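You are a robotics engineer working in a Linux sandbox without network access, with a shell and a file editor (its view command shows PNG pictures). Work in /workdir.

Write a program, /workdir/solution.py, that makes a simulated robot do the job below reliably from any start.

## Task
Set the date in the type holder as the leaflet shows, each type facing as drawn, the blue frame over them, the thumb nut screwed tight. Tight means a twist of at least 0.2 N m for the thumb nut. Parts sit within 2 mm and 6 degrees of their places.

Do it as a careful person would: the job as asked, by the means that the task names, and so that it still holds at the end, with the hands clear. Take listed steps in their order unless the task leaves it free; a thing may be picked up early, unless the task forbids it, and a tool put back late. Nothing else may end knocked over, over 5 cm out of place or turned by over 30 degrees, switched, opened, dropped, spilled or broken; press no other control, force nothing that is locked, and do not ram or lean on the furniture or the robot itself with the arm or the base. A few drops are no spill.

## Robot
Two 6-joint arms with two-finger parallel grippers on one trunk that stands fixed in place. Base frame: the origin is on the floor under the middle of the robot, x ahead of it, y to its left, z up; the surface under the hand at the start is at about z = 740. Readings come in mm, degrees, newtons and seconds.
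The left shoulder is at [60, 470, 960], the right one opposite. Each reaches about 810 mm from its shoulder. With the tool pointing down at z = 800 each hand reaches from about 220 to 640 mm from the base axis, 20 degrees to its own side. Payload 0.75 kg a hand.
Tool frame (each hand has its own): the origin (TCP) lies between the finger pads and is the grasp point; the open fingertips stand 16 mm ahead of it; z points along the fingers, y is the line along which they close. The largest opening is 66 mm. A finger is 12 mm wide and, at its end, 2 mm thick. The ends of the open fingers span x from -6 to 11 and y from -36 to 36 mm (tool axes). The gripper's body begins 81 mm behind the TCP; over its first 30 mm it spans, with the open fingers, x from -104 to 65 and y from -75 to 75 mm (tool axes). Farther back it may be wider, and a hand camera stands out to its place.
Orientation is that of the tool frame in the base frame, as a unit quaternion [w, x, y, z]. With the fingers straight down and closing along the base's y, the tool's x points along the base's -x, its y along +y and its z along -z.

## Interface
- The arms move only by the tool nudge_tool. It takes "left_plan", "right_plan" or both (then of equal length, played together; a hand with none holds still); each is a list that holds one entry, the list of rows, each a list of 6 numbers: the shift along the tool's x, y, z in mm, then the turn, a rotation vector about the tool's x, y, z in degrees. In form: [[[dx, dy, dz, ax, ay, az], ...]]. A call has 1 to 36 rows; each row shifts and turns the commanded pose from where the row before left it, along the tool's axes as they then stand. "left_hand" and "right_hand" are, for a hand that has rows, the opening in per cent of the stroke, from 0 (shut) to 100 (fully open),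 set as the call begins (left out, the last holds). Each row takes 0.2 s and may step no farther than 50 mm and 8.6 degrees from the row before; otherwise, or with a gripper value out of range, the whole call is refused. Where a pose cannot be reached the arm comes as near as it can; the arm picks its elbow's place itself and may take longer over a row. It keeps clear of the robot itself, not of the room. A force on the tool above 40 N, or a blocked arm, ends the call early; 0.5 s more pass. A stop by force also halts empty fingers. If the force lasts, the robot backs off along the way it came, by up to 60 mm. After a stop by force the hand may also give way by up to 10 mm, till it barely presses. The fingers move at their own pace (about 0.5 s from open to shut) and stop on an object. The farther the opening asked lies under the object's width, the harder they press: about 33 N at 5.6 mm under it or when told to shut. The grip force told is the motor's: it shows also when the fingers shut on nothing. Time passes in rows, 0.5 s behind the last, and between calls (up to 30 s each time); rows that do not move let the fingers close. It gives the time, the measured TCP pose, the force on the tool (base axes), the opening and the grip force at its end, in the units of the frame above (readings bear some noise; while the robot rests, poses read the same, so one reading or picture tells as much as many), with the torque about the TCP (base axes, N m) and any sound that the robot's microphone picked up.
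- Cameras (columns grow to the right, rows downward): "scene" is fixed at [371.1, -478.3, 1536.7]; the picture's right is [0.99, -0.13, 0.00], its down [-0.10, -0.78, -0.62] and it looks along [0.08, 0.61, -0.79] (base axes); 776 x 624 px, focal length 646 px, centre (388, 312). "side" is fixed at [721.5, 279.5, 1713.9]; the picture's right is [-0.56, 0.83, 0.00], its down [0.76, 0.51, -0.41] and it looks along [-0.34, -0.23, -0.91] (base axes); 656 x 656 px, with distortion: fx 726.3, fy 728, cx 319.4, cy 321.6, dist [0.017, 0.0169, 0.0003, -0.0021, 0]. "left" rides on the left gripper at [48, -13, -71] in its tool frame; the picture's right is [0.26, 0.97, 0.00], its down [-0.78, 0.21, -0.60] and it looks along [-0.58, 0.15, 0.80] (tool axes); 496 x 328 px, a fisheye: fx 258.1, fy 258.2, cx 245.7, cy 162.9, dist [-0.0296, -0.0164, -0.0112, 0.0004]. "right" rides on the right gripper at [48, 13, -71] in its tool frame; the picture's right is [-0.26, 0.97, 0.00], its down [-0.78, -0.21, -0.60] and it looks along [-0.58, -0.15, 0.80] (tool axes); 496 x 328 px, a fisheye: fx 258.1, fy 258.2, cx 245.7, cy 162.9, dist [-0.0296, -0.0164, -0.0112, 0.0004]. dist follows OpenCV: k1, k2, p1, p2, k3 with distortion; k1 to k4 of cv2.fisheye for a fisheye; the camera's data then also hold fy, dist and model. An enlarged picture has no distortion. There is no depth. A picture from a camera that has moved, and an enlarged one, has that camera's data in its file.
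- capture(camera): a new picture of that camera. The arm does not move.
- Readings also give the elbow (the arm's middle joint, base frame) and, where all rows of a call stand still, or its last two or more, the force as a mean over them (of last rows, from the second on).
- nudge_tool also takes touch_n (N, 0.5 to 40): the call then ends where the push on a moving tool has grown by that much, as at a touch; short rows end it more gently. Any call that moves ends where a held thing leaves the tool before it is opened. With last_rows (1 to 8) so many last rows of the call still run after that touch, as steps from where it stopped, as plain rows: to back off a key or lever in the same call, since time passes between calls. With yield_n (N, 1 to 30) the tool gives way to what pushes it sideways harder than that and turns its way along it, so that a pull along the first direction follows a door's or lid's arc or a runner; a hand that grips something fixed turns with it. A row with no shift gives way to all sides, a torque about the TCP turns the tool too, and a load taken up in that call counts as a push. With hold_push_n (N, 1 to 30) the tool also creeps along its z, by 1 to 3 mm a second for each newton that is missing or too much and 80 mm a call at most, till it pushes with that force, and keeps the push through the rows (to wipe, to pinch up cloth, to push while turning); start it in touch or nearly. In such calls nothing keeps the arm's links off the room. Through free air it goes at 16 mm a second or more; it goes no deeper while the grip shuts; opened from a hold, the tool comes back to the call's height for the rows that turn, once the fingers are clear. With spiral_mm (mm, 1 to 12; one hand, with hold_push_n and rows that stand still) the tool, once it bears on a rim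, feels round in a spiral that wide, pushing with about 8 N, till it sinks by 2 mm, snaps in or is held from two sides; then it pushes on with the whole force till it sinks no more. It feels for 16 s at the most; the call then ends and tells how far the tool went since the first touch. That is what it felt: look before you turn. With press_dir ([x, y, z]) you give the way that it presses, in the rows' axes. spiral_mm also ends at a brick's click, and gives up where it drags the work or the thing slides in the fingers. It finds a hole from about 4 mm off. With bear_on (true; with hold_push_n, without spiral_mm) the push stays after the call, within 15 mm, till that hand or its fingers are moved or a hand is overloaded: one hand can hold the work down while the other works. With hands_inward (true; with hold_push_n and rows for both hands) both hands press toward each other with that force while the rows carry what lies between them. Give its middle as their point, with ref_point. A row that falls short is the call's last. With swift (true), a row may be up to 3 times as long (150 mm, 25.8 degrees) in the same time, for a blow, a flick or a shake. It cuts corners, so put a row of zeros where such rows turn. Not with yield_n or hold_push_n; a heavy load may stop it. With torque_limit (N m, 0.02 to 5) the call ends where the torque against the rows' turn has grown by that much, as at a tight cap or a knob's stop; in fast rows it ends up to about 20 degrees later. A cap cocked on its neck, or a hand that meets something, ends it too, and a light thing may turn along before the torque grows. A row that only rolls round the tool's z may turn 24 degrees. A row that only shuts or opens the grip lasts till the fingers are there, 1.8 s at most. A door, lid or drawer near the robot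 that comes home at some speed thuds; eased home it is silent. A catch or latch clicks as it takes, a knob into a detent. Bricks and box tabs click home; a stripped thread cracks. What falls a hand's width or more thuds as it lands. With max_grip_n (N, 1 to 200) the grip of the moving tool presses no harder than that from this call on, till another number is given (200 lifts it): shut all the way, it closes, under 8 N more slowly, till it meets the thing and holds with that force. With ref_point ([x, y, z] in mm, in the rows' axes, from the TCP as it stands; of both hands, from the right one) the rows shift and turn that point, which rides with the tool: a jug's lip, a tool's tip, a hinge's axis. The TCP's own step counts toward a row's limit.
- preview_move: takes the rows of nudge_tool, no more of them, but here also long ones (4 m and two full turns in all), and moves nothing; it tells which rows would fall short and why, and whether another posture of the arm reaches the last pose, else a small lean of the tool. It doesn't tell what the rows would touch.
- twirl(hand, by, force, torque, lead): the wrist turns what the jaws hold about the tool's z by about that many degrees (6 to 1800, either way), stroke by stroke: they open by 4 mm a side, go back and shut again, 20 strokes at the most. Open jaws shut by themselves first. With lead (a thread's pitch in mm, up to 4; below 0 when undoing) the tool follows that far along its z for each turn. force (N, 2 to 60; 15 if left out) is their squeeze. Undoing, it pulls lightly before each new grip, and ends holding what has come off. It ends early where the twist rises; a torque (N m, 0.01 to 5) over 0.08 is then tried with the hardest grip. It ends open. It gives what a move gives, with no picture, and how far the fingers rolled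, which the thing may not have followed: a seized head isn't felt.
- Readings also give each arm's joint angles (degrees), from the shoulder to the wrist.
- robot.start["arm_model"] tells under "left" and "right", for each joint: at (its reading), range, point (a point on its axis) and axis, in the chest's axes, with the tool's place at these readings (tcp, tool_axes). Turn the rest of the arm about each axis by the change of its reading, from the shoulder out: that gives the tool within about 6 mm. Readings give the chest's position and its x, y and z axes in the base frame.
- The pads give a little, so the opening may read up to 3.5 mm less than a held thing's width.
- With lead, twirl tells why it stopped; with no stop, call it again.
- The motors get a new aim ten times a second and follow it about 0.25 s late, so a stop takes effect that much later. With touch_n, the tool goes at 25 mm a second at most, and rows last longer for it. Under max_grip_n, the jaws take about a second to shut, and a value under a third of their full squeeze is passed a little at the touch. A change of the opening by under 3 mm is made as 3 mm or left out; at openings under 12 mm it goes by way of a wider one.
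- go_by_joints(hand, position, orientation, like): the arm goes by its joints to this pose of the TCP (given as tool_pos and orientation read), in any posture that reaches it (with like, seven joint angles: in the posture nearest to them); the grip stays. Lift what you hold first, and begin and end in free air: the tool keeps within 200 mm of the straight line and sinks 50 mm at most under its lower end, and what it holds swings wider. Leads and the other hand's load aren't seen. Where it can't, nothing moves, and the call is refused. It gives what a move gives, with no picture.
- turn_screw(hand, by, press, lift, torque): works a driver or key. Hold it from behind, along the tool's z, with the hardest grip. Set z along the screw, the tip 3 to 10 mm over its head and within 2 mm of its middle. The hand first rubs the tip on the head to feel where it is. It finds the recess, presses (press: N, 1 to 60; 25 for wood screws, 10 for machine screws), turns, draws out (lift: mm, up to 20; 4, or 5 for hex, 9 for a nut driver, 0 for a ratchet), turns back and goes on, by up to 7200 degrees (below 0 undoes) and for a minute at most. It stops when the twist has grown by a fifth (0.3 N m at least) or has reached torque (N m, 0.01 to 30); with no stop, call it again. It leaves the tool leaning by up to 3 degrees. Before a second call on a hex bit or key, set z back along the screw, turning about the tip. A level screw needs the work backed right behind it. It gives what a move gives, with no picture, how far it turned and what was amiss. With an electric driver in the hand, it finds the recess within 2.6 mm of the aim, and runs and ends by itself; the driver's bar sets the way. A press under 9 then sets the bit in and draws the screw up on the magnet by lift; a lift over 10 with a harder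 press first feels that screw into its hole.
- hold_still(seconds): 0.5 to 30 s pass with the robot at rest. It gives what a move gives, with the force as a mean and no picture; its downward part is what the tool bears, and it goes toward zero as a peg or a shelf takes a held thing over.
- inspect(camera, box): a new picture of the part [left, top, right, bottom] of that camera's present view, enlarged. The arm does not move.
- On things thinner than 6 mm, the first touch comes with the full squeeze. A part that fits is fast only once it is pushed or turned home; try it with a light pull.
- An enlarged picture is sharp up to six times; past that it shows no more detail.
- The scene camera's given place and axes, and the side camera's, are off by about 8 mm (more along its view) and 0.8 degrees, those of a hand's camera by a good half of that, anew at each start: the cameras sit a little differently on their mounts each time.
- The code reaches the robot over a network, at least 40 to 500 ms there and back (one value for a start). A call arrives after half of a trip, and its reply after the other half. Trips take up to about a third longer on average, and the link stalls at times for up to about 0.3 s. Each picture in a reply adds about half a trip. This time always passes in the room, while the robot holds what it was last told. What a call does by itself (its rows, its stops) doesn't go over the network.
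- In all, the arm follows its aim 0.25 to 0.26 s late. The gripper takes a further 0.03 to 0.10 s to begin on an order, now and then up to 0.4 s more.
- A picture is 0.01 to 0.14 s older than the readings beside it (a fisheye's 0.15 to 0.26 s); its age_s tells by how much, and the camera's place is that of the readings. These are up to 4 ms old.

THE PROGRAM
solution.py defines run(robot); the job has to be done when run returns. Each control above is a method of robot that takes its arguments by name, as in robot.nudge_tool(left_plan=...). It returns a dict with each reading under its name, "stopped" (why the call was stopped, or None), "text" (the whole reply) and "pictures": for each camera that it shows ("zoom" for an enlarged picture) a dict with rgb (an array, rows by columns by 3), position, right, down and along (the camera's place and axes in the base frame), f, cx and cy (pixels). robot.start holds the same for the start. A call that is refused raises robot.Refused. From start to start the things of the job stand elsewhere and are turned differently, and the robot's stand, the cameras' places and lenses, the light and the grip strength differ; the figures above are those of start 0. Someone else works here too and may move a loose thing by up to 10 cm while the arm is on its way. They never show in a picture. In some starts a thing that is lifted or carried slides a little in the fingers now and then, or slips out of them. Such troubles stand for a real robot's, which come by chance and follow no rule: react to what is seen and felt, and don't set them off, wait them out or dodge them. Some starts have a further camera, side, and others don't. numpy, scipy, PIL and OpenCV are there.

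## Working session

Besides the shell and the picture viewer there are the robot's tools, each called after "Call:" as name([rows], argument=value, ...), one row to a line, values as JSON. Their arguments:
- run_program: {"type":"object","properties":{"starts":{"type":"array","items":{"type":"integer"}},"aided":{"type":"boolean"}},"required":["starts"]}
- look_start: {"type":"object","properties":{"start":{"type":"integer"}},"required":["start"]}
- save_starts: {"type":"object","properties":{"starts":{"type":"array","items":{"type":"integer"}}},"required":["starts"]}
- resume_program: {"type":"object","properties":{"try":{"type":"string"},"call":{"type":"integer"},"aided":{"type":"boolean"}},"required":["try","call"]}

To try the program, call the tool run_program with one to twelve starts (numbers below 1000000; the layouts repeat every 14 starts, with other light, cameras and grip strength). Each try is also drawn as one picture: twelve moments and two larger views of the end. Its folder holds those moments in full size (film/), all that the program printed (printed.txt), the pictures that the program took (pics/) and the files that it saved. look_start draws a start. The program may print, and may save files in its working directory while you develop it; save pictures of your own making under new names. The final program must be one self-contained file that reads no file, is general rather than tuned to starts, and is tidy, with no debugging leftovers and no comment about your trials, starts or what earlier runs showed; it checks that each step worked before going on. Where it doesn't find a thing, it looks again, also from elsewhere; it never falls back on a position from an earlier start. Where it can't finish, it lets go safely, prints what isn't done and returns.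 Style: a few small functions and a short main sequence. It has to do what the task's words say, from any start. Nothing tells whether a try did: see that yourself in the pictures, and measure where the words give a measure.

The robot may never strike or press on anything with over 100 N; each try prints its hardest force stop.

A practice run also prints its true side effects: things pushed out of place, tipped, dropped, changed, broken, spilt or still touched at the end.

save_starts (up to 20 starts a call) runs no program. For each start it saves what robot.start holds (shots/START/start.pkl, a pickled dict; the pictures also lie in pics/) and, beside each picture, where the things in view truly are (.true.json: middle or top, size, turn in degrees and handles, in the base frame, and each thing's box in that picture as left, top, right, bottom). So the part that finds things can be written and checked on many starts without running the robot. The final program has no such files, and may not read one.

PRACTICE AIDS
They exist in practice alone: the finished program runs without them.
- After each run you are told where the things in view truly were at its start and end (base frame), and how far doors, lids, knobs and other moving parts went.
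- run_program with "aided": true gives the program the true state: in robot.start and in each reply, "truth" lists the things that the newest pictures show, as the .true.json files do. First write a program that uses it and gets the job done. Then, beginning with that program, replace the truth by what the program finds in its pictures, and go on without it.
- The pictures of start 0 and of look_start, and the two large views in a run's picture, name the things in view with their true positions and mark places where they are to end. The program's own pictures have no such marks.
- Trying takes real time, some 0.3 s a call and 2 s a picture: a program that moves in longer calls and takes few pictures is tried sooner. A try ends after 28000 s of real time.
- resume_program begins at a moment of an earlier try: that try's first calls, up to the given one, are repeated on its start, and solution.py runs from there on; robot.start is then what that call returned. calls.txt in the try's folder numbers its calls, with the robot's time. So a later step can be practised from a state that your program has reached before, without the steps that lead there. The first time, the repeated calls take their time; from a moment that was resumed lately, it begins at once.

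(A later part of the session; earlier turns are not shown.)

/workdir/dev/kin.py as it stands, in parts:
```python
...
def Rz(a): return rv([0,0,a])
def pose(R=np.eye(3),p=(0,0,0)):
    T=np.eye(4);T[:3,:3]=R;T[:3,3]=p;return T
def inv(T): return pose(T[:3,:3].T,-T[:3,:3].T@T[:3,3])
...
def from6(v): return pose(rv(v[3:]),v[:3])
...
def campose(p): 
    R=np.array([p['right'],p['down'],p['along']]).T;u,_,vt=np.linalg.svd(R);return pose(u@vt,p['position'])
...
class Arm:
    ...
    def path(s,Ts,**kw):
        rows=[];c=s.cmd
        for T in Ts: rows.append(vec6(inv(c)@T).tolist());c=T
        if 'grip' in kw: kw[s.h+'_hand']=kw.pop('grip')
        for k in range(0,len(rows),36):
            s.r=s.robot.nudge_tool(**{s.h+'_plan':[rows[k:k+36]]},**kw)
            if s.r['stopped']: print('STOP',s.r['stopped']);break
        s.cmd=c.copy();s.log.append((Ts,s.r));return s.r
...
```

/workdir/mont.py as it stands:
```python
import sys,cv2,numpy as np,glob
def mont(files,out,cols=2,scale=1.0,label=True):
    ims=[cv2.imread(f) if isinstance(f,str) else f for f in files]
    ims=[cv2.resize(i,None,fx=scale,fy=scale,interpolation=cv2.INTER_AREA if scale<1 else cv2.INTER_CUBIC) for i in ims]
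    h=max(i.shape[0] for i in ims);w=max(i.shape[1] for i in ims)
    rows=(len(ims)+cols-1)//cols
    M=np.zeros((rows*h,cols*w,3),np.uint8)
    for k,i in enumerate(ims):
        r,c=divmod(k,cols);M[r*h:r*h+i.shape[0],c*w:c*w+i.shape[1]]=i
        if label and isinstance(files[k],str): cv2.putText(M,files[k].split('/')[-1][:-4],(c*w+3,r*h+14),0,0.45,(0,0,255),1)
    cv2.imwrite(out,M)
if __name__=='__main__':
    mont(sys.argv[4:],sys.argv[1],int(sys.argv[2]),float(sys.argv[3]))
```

View /workdir/v/a.png

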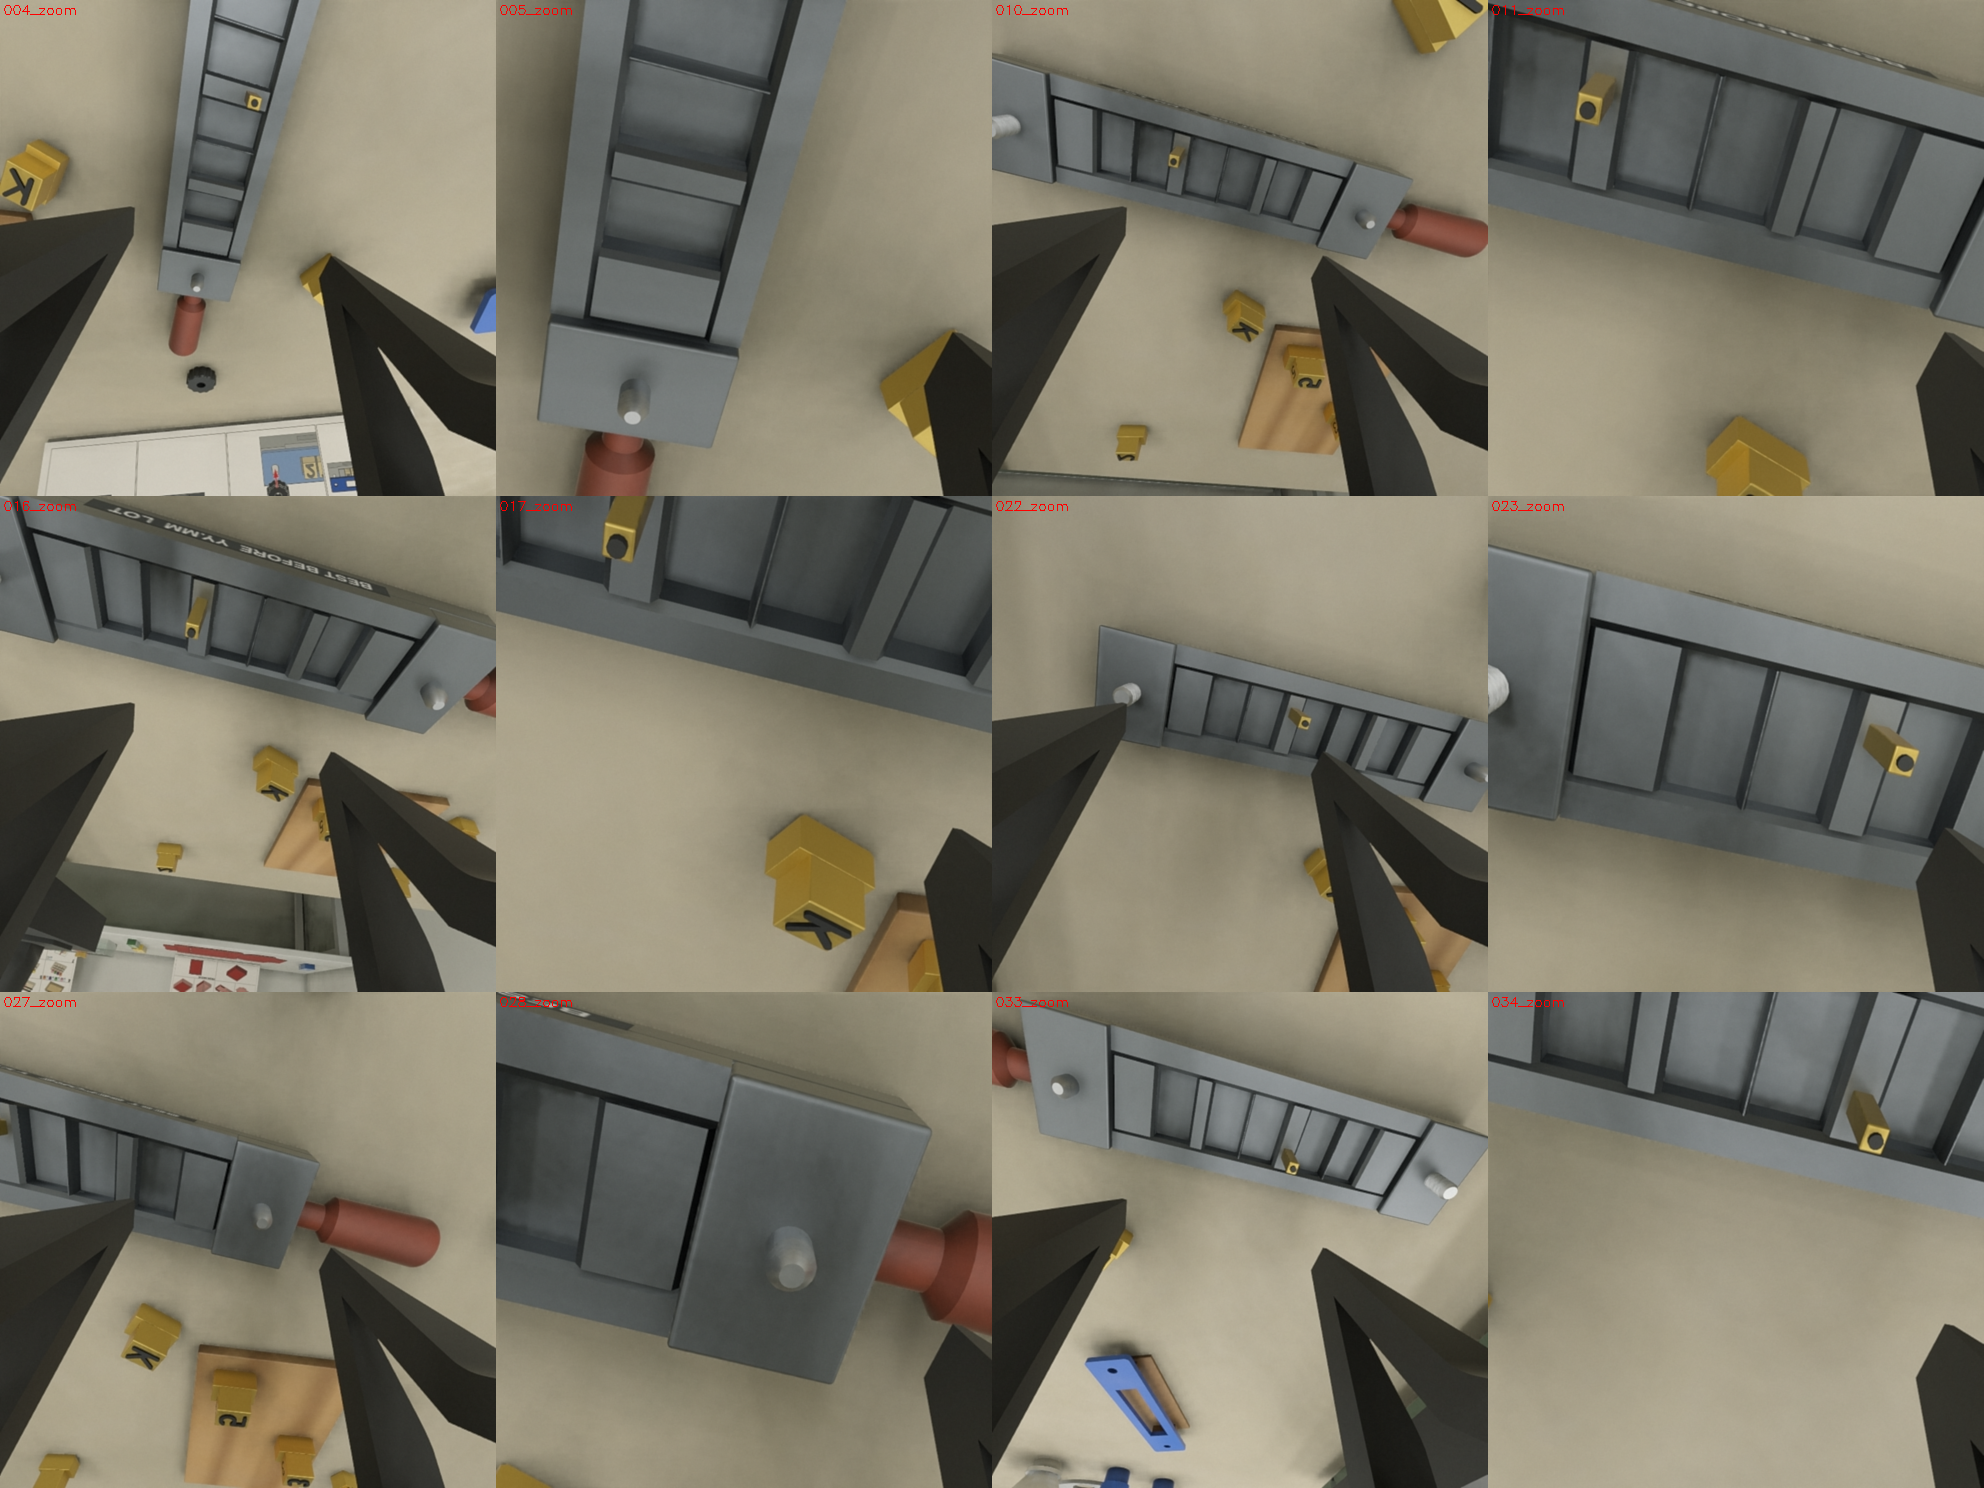

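View /workdir/v/b.png

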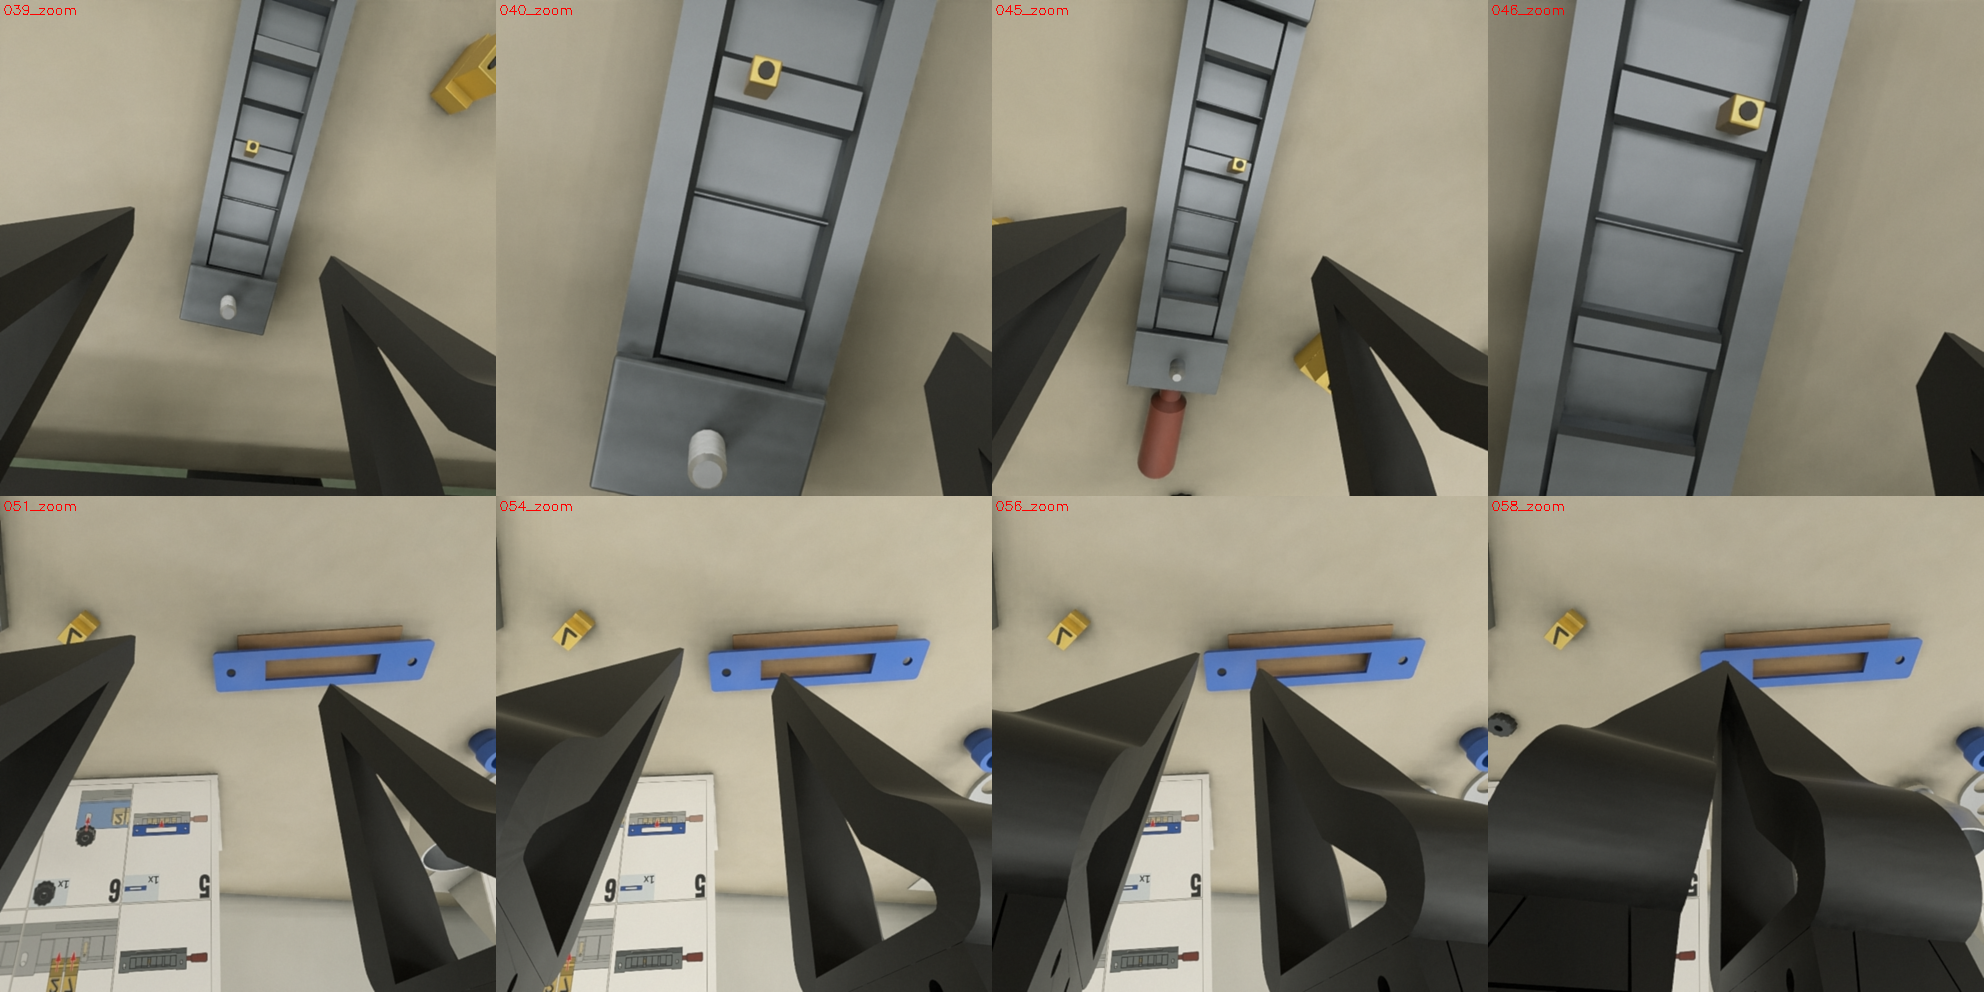

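```bash
cd /workdir; cat > dev/util.py <<'E'
import json,cv2,numpy as np,glob,sys
sys.path.insert(0,'/workdir/dev');sys.path.insert(0,'/workdir')
from kin import *
from mont import mont
def load(f):
    p=json.load(open(f[:-4]+'.json'));p['rgb']=cv2.imread(f)[...,::-1].copy();return p
def unproj(p,uv,z):
    C=campose(p);d=C[:3,:3]@[(uv[0]-p['cx'])/p['f'],(uv[1]-p['cy'])/p['f'],1]
    return C[:3,3]+d*(z-C[2,3])/d[2]
np.set_printoptions(precision=2,suppress=True,linewidth=200)
E
python3 -c "
import sys;sys.path.insert(0,'dev')
from util import *
p=load('runs/002_start5/pics/005_zoom.png')
H=pose(Rz(-89),[485,165,740])
def u(x,y,z): return (inv(H)@np.r_[unproj(p,(x/.8,y/.8),740+z),1])[:3]
for n,x,y,z in (('fl bottom',135,242,0),('fr bottom',533,390,0),('fl top',132,208,22),('fr top',535,355,22),('br top',573,286,22),('bl top',180,147,22),('blk l in back',235,167,22),('blk l in front',190,228,22),('blk r in f',471,332,22),('blk r in b',510,264,22),('stud base',523,310,22),('pin base',183,187,22),('stud top',526,285,41),('pin top',183,171,32),('dot top',368,240,41),('handle end',40,152,11)):
    print(n,u(x,y,z))
p=load('runs/002_start5/pics/010_zoom.png')
def u(x,y,z): return (inv(H)@np.r_[unproj(p,((x-1242)/.8,(y-499)/.8),740+z),1])[:3]
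for n,x,y,z in (('d1',1369,619,18),('d1',1307,712,18),('d2',1454,651,18),('d2',1479,659,18),('d2',1393,745,18),('d2',1418,754,18),('d3',1567,690,18),('d3',1505,787,18),('d4',1654,722,18),('d4',1688,733,18),('d4',1594,820,18),('d4',1627,831,18),('d5',1777,765,18),('d5',1718,864,18),('d6',1809,899,18),('d0',1297,593,18)):
    print(n,u(x,y,z))
"
python3 mont.py v/a.png 2 2 runs/005_start0/pics/017_zoom.png runs/005_start0/pics/040_zoom.png
```

```text
fl bottom [-76.16 -19.07   0.  ]
fr bottom [133.38 -19.05   0.  ]
fl top [-77.26 -17.08  22.  ]
fr top [131.81 -16.79  22.  ]
br top [132.66  29.1   22.  ]
bl top [-76.4   29.44  22.  ]
blk l in back [-45.22  29.06  22.  ]
blk l in front [-45.7  -16.38  22.  ]
blk r in f [100.58 -17.02  22.  ]
blk r in b [101.07  28.99  22.  ]
stud base [117.09   5.44  22.  ]
pin base [-61.78   5.95  22.  ]
stud top [117.64   4.33  41.  ]
pin top [-61.91   7.23  32.  ]
dot top [41.43 -1.96 41.  ]
handle end [-144.16    4.89   11.  ]
d1 [-27.09  20.43  18.  ]
d1 [-26.58  -7.7   18.  ]
d2 [-7.5 20.  18. ]
d2 [-1.96 20.22 18.  ]
d2 [-7.06 -8.1  18.  ]
d2 [-1.5  -8.07 18.  ]
d3 [17.73 20.3  18.  ]
d3 [17.88 -8.38 18.  ]
d4 [37.12 20.04 18.  ]
d4 [44.46 20.31 18.  ]
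d4 [37.35 -8.51 18.  ]
d4 [44.38 -8.27 18.  ]
d5 [63.86 20.23 18.  ]
d5 [63.86 -8.24 18.  ]
d6 [83.3  -8.66 18.  ]
d0 [-43.74  20.53  18.  ]
```

View /workdir/v/a.png

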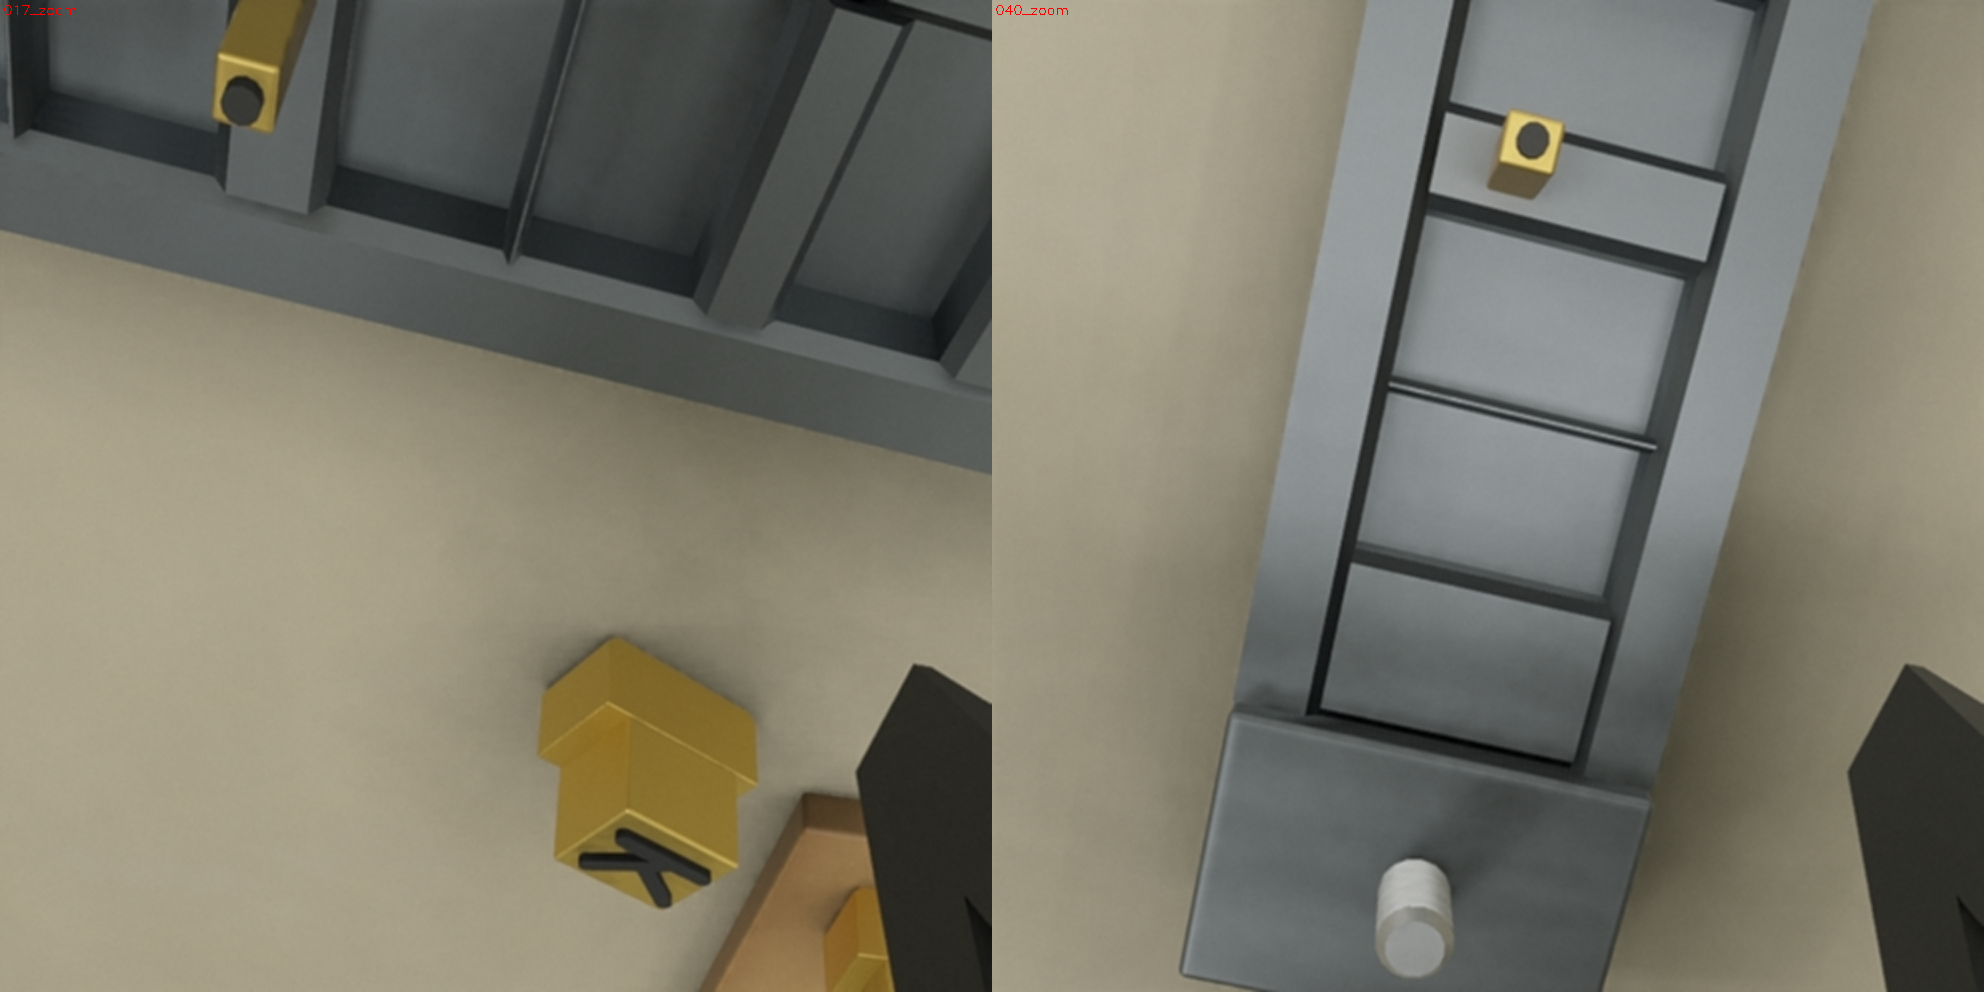

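```bash
cd /workdir; cat > dev/vis.py <<'E'
import numpy as np,cv2
from kin import *
from scipy.optimize import least_squares
from scipy import sparse
def loop(P): return [(P[i],P[(i+1)%len(P)]) for i in range(len(P))]
def rect(x0,x1,y0,y1,z): return loop([(x0,y0,z),(x1,y0,z),(x1,y1,z),(x0,y1,z)])
def posts(x0,x1,y0,y1,z0,z1): return [((x,y,z0),(x,y,z1)) for x in (x0,x1) for y in (y0,y1)]
def ring(x,y,z,r,n=24): return loop([(x+r*np.cos(a),y+r*np.sin(a),z) for a in np.arange(n)*2*np.pi/n])
def rod(p0,p1,r,eye):
    p0=np.array(p0,float);p1=np.array(p1,float);a=(p1-p0)/np.linalg.norm(p1-p0);v=eye-p0;v=v-a*(v@a);d=np.linalg.norm(v);v/=d;s=np.cross(a,v);c=min(r/d,1);k=np.sqrt(1-c*c)
    return [(p0+r*(c*v+g*k*s),p1+r*(c*v+g*k*s)) for g in (1,-1)]
def hidden(P,eye,boxes,shrink=0.25):
    B=np.array(boxes,float).reshape(-1,3,2);d=eye-P;d=np.where(np.abs(d)<1e-9,1e-9,d)
    t0=(B[None,:,:,0]+shrink-P[:,None])/d[:,None];t1=(B[None,:,:,1]-shrink-P[:,None])/d[:,None]
    lo=np.minimum(t0,t1).max(2);hi=np.maximum(t0,t1).min(2)
    return ((hi>np.maximum(lo,0))&(lo<1)).any(1)
def proj(p,X): return X[:,:2]/X[:,2:]*p['f']+[p['cx']-0.5,p['cy']-0.5]
def prep(p,s=0.8):
    if 'im' not in p: p['im']=cv2.GaussianBlur(np.sqrt(p['rgb'].astype(np.float32)*255),(0,0),s)
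    return p['im']
def search(p,uv,n,r,thr=2.0):
    st=0.5 if r<8 else 1.0
    k=np.arange(-r-st,r+st+.01,st);t=np.c_[-n[:,1],n[:,0]];S=0
    for o in (-1.5,0,1.5):
        M=(uv[:,None]+o*t[:,None]+k[None,:,None]*n[:,None]).astype(np.float32)
        S=S+cv2.remap(prep(p),M[...,0],M[...,1],cv2.INTER_CUBIC,borderMode=cv2.BORDER_REPLICATE)/3
    g=np.linalg.norm(S[:,2:]-S[:,:-2],axis=2)/(2*st);k=k[1:-1]
    pk=(g[:,1:-1]>=g[:,:-2])&(g[:,1:-1]>g[:,2:])&(g[:,1:-1]>thr)
    sc=np.where(pk,np.sqrt(g[:,1:-1])*np.exp(-(k[1:-1]/r)**2*1.5),0);j=sc.argmax(1)+1;i=np.arange(len(uv))
    a,b,c=g[i,j-1],g[i,j],g[i,j+1]
    return k[j]+st*np.clip(0.5*(a-c)/np.minimum(a-2*b+c,-1e-6),-1,1),sc.max(1)>0,b
def samples(E,cnt):
    idx=np.repeat(np.arange(len(E)),cnt);t=np.concatenate([(np.arange(c)+.5)/c for c in cnt]);return idx,t
def bundle(model,D,free,views,radii,step=2.0,verbose=True):
    """views: list of [pics,T(obj in cam)]"""
    D=dict(D)
    for r in radii:
        obs=[]
        for pics,T in views:
            eye=inv(T)[:3,3];E,B=model(D,eye);E=np.array(E,float)
            idx,t=samples(E,np.maximum(1,(np.linalg.norm(E[:,1]-E[:,0],axis=1)/step).astype(int)))
            d=E[idx,1]-E[idx,0];P=E[idx,0]+t[:,None]*d;d/=np.linalg.norm(d,axis=1)[:,None];vis=~hidden(P,eye,B)
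            X=P@T[:3,:3].T+T[:3,3];o=[]
            for p in pics:
                uv=proj(p,X);tn=proj(p,X+0.1*d@T[:3,:3].T)-uv;tn/=np.linalg.norm(tn,axis=1)[:,None]+1e-12;n=np.c_[-tn[:,1],tn[:,0]]
                h,w=p['rgb'].shape[:2];ok=vis&(X[:,2]>10)&(uv>3).all(1)&(uv<[w-4,h-4]).all(1)
                if 'mask' in p: ok[ok]=~p['mask'][uv[ok,1].astype(int),uv[ok,0].astype(int)]
                if ok.sum()==0: continue
                s,f,g=search(p,uv[ok],n[ok],r);k=np.where(ok)[0][f]
                o.append((p,idx[k],t[k],uv[k]+s[f,None]*n[k],n[k]))
            obs.append((eye,o))
        def res(x,split=False):
            Dd=dict(D);Dd.update(zip(free,x[:len(free)]));out=[]
            for v,(eye,o) in enumerate(obs):
                T=views[v][1]@from6(x[len(free)+6*v:][:6]);E=np.array(model(Dd,eye)[0],float);rr=[]
                for p,idx,t,m,n in o:
                    P=E[idx,0]+t[:,None]*(E[idx,1]-E[idx,0]);rr.append(((proj(p,P@T[:3,:3].T+T[:3,3])-m)*n).sum(1))
                out.append(np.concatenate(rr))
            return out if split else np.r_[np.concatenate(out),(x[:len(free)]-x0[:len(free)])*.3]
        x0=np.r_[[D[k] for k in free],np.zeros(6*len(views))]
        ns=[len(a) for a in res(x0,True)];S=sparse.lil_matrix((sum(ns)+len(free),len(x0)));S[:,:len(free)]=1;c=0
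        for v,k in enumerate(ns): S[c:c+k,len(free)+6*v:len(free)+6*v+6]=1;c+=k
        from scipy.optimize._numdiff import approx_derivative,group_columns
        x=x0.copy();S=S.tocsr();J=approx_derivative(res,x,method='2-point',abs_step=1e-3,sparsity=(S,group_columns(S))).toarray()
        e0=res(x);dx=np.zeros(len(x))
        for it in range(8):
            e=e0+J@dx;w=1/(1+(e/(r*0.2))**2);dx=-np.linalg.solve(J.T@(J*w[:,None])+1e-3*np.eye(len(x)),J.T@(w*e0))
        x=x+dx;rs=res(x,True);D.update(zip(free,x[:len(free)]))
        for v in range(len(views)): views[v][1]=views[v][1]@from6(x[len(free)+6*v:][:6])
        if verbose: print(r,np.round([np.median(np.abs(a)) for a in rs],2))
    return D
def draw(model,D,p,T,scale=2):
    im=cv2.resize(p['rgb'][...,::-1],None,fx=scale,fy=scale,interpolation=cv2.INTER_CUBIC)
    eye=inv(T)[:3,3];E,B=model(D,eye);E=np.array(E,float)
    idx,t=samples(E,np.maximum(1,(np.linalg.norm(E[:,1]-E[:,0],axis=1)/1.0).astype(int)));P=E[idx,0]+t[:,None]*(E[idx,1]-E[idx,0]);P=P[~hidden(P,eye,B)]
    X=P@T[:3,:3].T+T[:3,3]
    for u in (proj(p,X[X[:,2]>5])+.5)*scale-.5:
        if np.abs(u).max()<1e4: cv2.circle(im,tuple(np.round(u).astype(int)),1 if scale>1 else 0,(0,0,255),-1)
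    return im
def fingers(p):
    g=cv2.GaussianBlur(p['rgb'].max(2),(0,0),1.5)<62
    g=cv2.morphologyEx(g.astype(np.uint8),cv2.MORPH_OPEN,np.ones((13,13)));return cv2.dilate(g,np.ones((15,15)))>0
def pnp(p,uv,P,T0):
    f=lambda x:(proj(p,np.array(P,float)@(T0@from6(x))[:3,:3].T+(T0@from6(x))[:3,3])-uv).ravel()
    return T0@from6(least_squares(f,np.zeros(6)).x)
def coarse(model,D,p,T,span=60):
    eye=inv(T)[:3,3];E,B=model(D,eye);E=np.array(E,float)
    idx,t=samples(E,np.maximum(1,(np.linalg.norm(E[:,1]-E[:,0],axis=1)/3).astype(int)));d=E[idx,1]-E[idx,0];P=E[idx,0]+t[:,None]*d;v=~hidden(P,eye,B);P=P[v];d=d[v]/np.linalg.norm(d[v],axis=1)[:,None]
    im=cv2.GaussianBlur(prep(p),(0,0),1.0);gx=cv2.Sobel(im,-1,1,0)/8;gy=cv2.Sobel(im,-1,0,1)/8;h,w=im.shape[:2]
    G=np.zeros((8,h+4*span,w+4*span),np.float32)
    for k in range(8):
        a=k*np.pi/8;g=np.minimum(np.maximum(np.linalg.norm(gx*np.cos(a)+gy*np.sin(a),axis=2)-2*np.linalg.norm(-gx*np.sin(a)+gy*np.cos(a),axis=2),0),6)
        g=cv2.GaussianBlur(g,(0,0),1.5);G[k,2*span:-2*span,2*span:-2*span]=g-cv2.GaussianBlur(g,(0,0),8)
    best=(-1e9,)
    for a in (-6,-4,-2,0,2,4,6):
      for dz in (-12,-8,-4,0,4,8,12):
        T1=T@pose(Rz(a),[0,0,0]);T1[:3,3]*=1+dz/np.linalg.norm(T1[:3,3])
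        X=P@T1[:3,:3].T+T1[:3,3];uv=proj(p,X);tn=proj(p,X+.1*d@T1[:3,:3].T)-uv;o=np.round((np.arctan2(tn[:,1],tn[:,0])+np.pi/2)/(np.pi/8)).astype(int)%8
        ok=(uv>-span+1).all(1)&(uv<[w+span-2,h+span-2]).all(1);S=0
        for (u,v),k in zip(np.round(uv[ok]).astype(int)+2*span,o[ok]): S=S+G[k,v-span:v+span+1,u-span:u+span+1]
        j=np.unravel_index(S.argmax(),S.shape)
        if S[j]>best[0]: best=(S[j],T1,uv[ok]+[j[1]-span,j[0]-span],P[ok])
    return pnp(p,best[2],best[3],best[1])
E
cat > dev/fit_holder.py <<'E'
from util import *
from vis import *
import pickle
D=dict(L=105,W=24,Bx=73,Bz=22,Rz=20,Ry=16,Dz=18,Dy=14.3,d0=-55,d1=-35.5,d2=-30,d3=-10.2,d4=9.2,d5=16.4,d6=35.9,d7=55.3,de=71.5,Sx=90,Sz=41,Sr=3,Px=-90,Pz=32,Pr=2,
 Ox=12.8,Oy=-8,Ow=2.5,Ol=2.5,Oz=39,Hr=11,Hz=11,SR=4,PR=3.5,Fz=10,Fy=14.5)
def holder(D,eye):
    g=type('o',(),D);E=[];B=[(-g.L,g.L,-g.W,g.W,0,g.Fz)]
    for s in (1,-1):
        x0,x1=sorted((s*g.Bx,s*g.L));E+=rect(x0,x1,-g.W,g.W,g.Bz);B.append((x0,x1,-g.W,g.W,0,g.Bz))
        E+=[((-g.Bx,s*y,g.Rz),(g.Bx,s*y,g.Rz)) for y in (g.W,g.Ry)];B.append((-g.Bx,g.Bx,*sorted((s*g.Ry,s*g.W)),0,g.Rz))
    E+=rect(-g.L,g.L,-g.W,g.W,0)+posts(-g.L,g.L,-g.W,g.W,0,g.Bz)
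    for a,b in ((-g.de,g.d0),(g.d1,g.d2),(g.d4,g.d5),(g.d7,g.de)):
        E+=rect(a,b,-g.Dy,g.Dy,g.Dz);B.append((a,b,-g.Dy,g.Dy,0,g.Dz))
    for x,z,r,R in ((g.Sx,g.Sz,g.Sr,g.SR),(g.Px,g.Pz,g.Pr,g.PR)):
        E+=ring(x,0,z,r,12)+rod((x,0,g.Bz+1),(x,0,z-3),R,eye)
    o=(g.Ox-g.Ow,g.Ox+g.Ow,g.Oy-g.Ol,g.Oy+g.Ol);E+=rect(*o,g.Oz)+posts(*o,g.Dz,g.Oz);B.append((*o,g.Dz,g.Oz))
    E+=rod((-120,0,g.Hz),(-160,0,g.Hz),g.Hr,eye)
    return E,B
if __name__=='__main__':
    fs=sorted(glob.glob('../runs/005_start0/pics/*zoom.png'))[:16];views=[]
    H=pose(Rz(174),[415,55,740])@pose(p=[31.5,0,0])
    for k in range(0,16,2):
        ps=[load(f) for f in fs[k:k+2]]
        for p in ps: p['mask']=fingers(p)
        T=coarse(holder,D,ps[0],inv(campose(ps[0]))@H)
        v=[[ps[:1],T]];bundle(holder,D,[],v,[5,4,3,3],verbose=False);views.append([ps,v[0][1]])
    H=pose(Rz(-89),[485,165,740])@pose(p=[31.5,0,0])
    ps=[load('../runs/002_start5/pics/%03d_zoom.png'%k) for k in (5,10,11)]
    v=[[ps[:1],coarse(holder,D,ps[0],inv(campose(ps[0]))@H)]];bundle(holder,D,[],v,[5,4,3,3],verbose=False);views.append([ps,v[0][1]])
    free=[k for k in D if k not in('Sx','Fz','Fy')]
    D=bundle(holder,D,free,views,[6,6,5,5,4,4,3,3,2,2,2])
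    print({k:round(float(v),2) for k,v in D.items()})
    pickle.dump((D,views),open('hv.pkl','wb'))
    mont([draw(holder,D,v[0][0],v[1],1.3) for v in views[:8]]+[draw(holder,D,views[8][0][0],views[8][1],.83)],'../v/a.png',3)
E
cd dev; time python3 fit_holder.py
```

```text
6 [0.61 0.53 0.68 0.35 0.58 0.5  0.47 0.5  0.28]
6 [0.55 0.52 0.69 0.31 0.69 0.49 0.41 0.56 0.26]
5 [0.45 0.48 0.64 0.3  0.67 0.45 0.41 0.49 0.22]
5 [0.44 0.46 0.66 0.29 0.71 0.44 0.39 0.51 0.21]
4 [0.41 0.42 0.61 0.29 0.58 0.39 0.37 0.42 0.2 ]
4 [0.42 0.42 0.6  0.29 0.44 0.39 0.37 0.43 0.2 ]
3 [0.39 0.33 0.51 0.26 0.3  0.35 0.35 0.34 0.19]
3 [0.4  0.32 0.5  0.26 0.27 0.35 0.33 0.33 0.19]
2 [0.35 0.24 0.43 0.25 0.21 0.34 0.31 0.23 0.18]
2 [0.34 0.22 0.39 0.26 0.2  0.33 0.3  0.23 0.18]
2 [0.34 0.22 0.39 0.27 0.2  0.34 0.3  0.23 0.18]
{'L': 106.45, 'W': 24.68, 'Bx': 74.05, 'Bz': 25.05, 'Rz': 21.38, 'Ry': 16.34, 'Dz': 21.33, 'Dy': 14.89, 'd0': -55.63, 'd1': -35.66, 'd2': -30.02, 'd3': -10.2, 'd4': 8.86, 'd5': 16.57, 'd6': 35.9, 'd7': 55.48, 'de': 72.6, 'Sx': 90.0, 'Sz': 42.19, 'Sr': 3.17, 'Px': -90.24, 'Pz': 36.97, 'Pr': 2.11, 'Ox': 12.68, 'Oy': -6.69, 'Ow': 2.18, 'Ol': 2.42, 'Oz': 41.49, 'Hr': 10.75, 'Hz': 13.1, 'SR': 4.07, 'PR': 4.11, 'Fz': 10.0, 'Fy': 14.5}
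real	0m6.529s
user	0m7.655s
sys	0m0.379s
```

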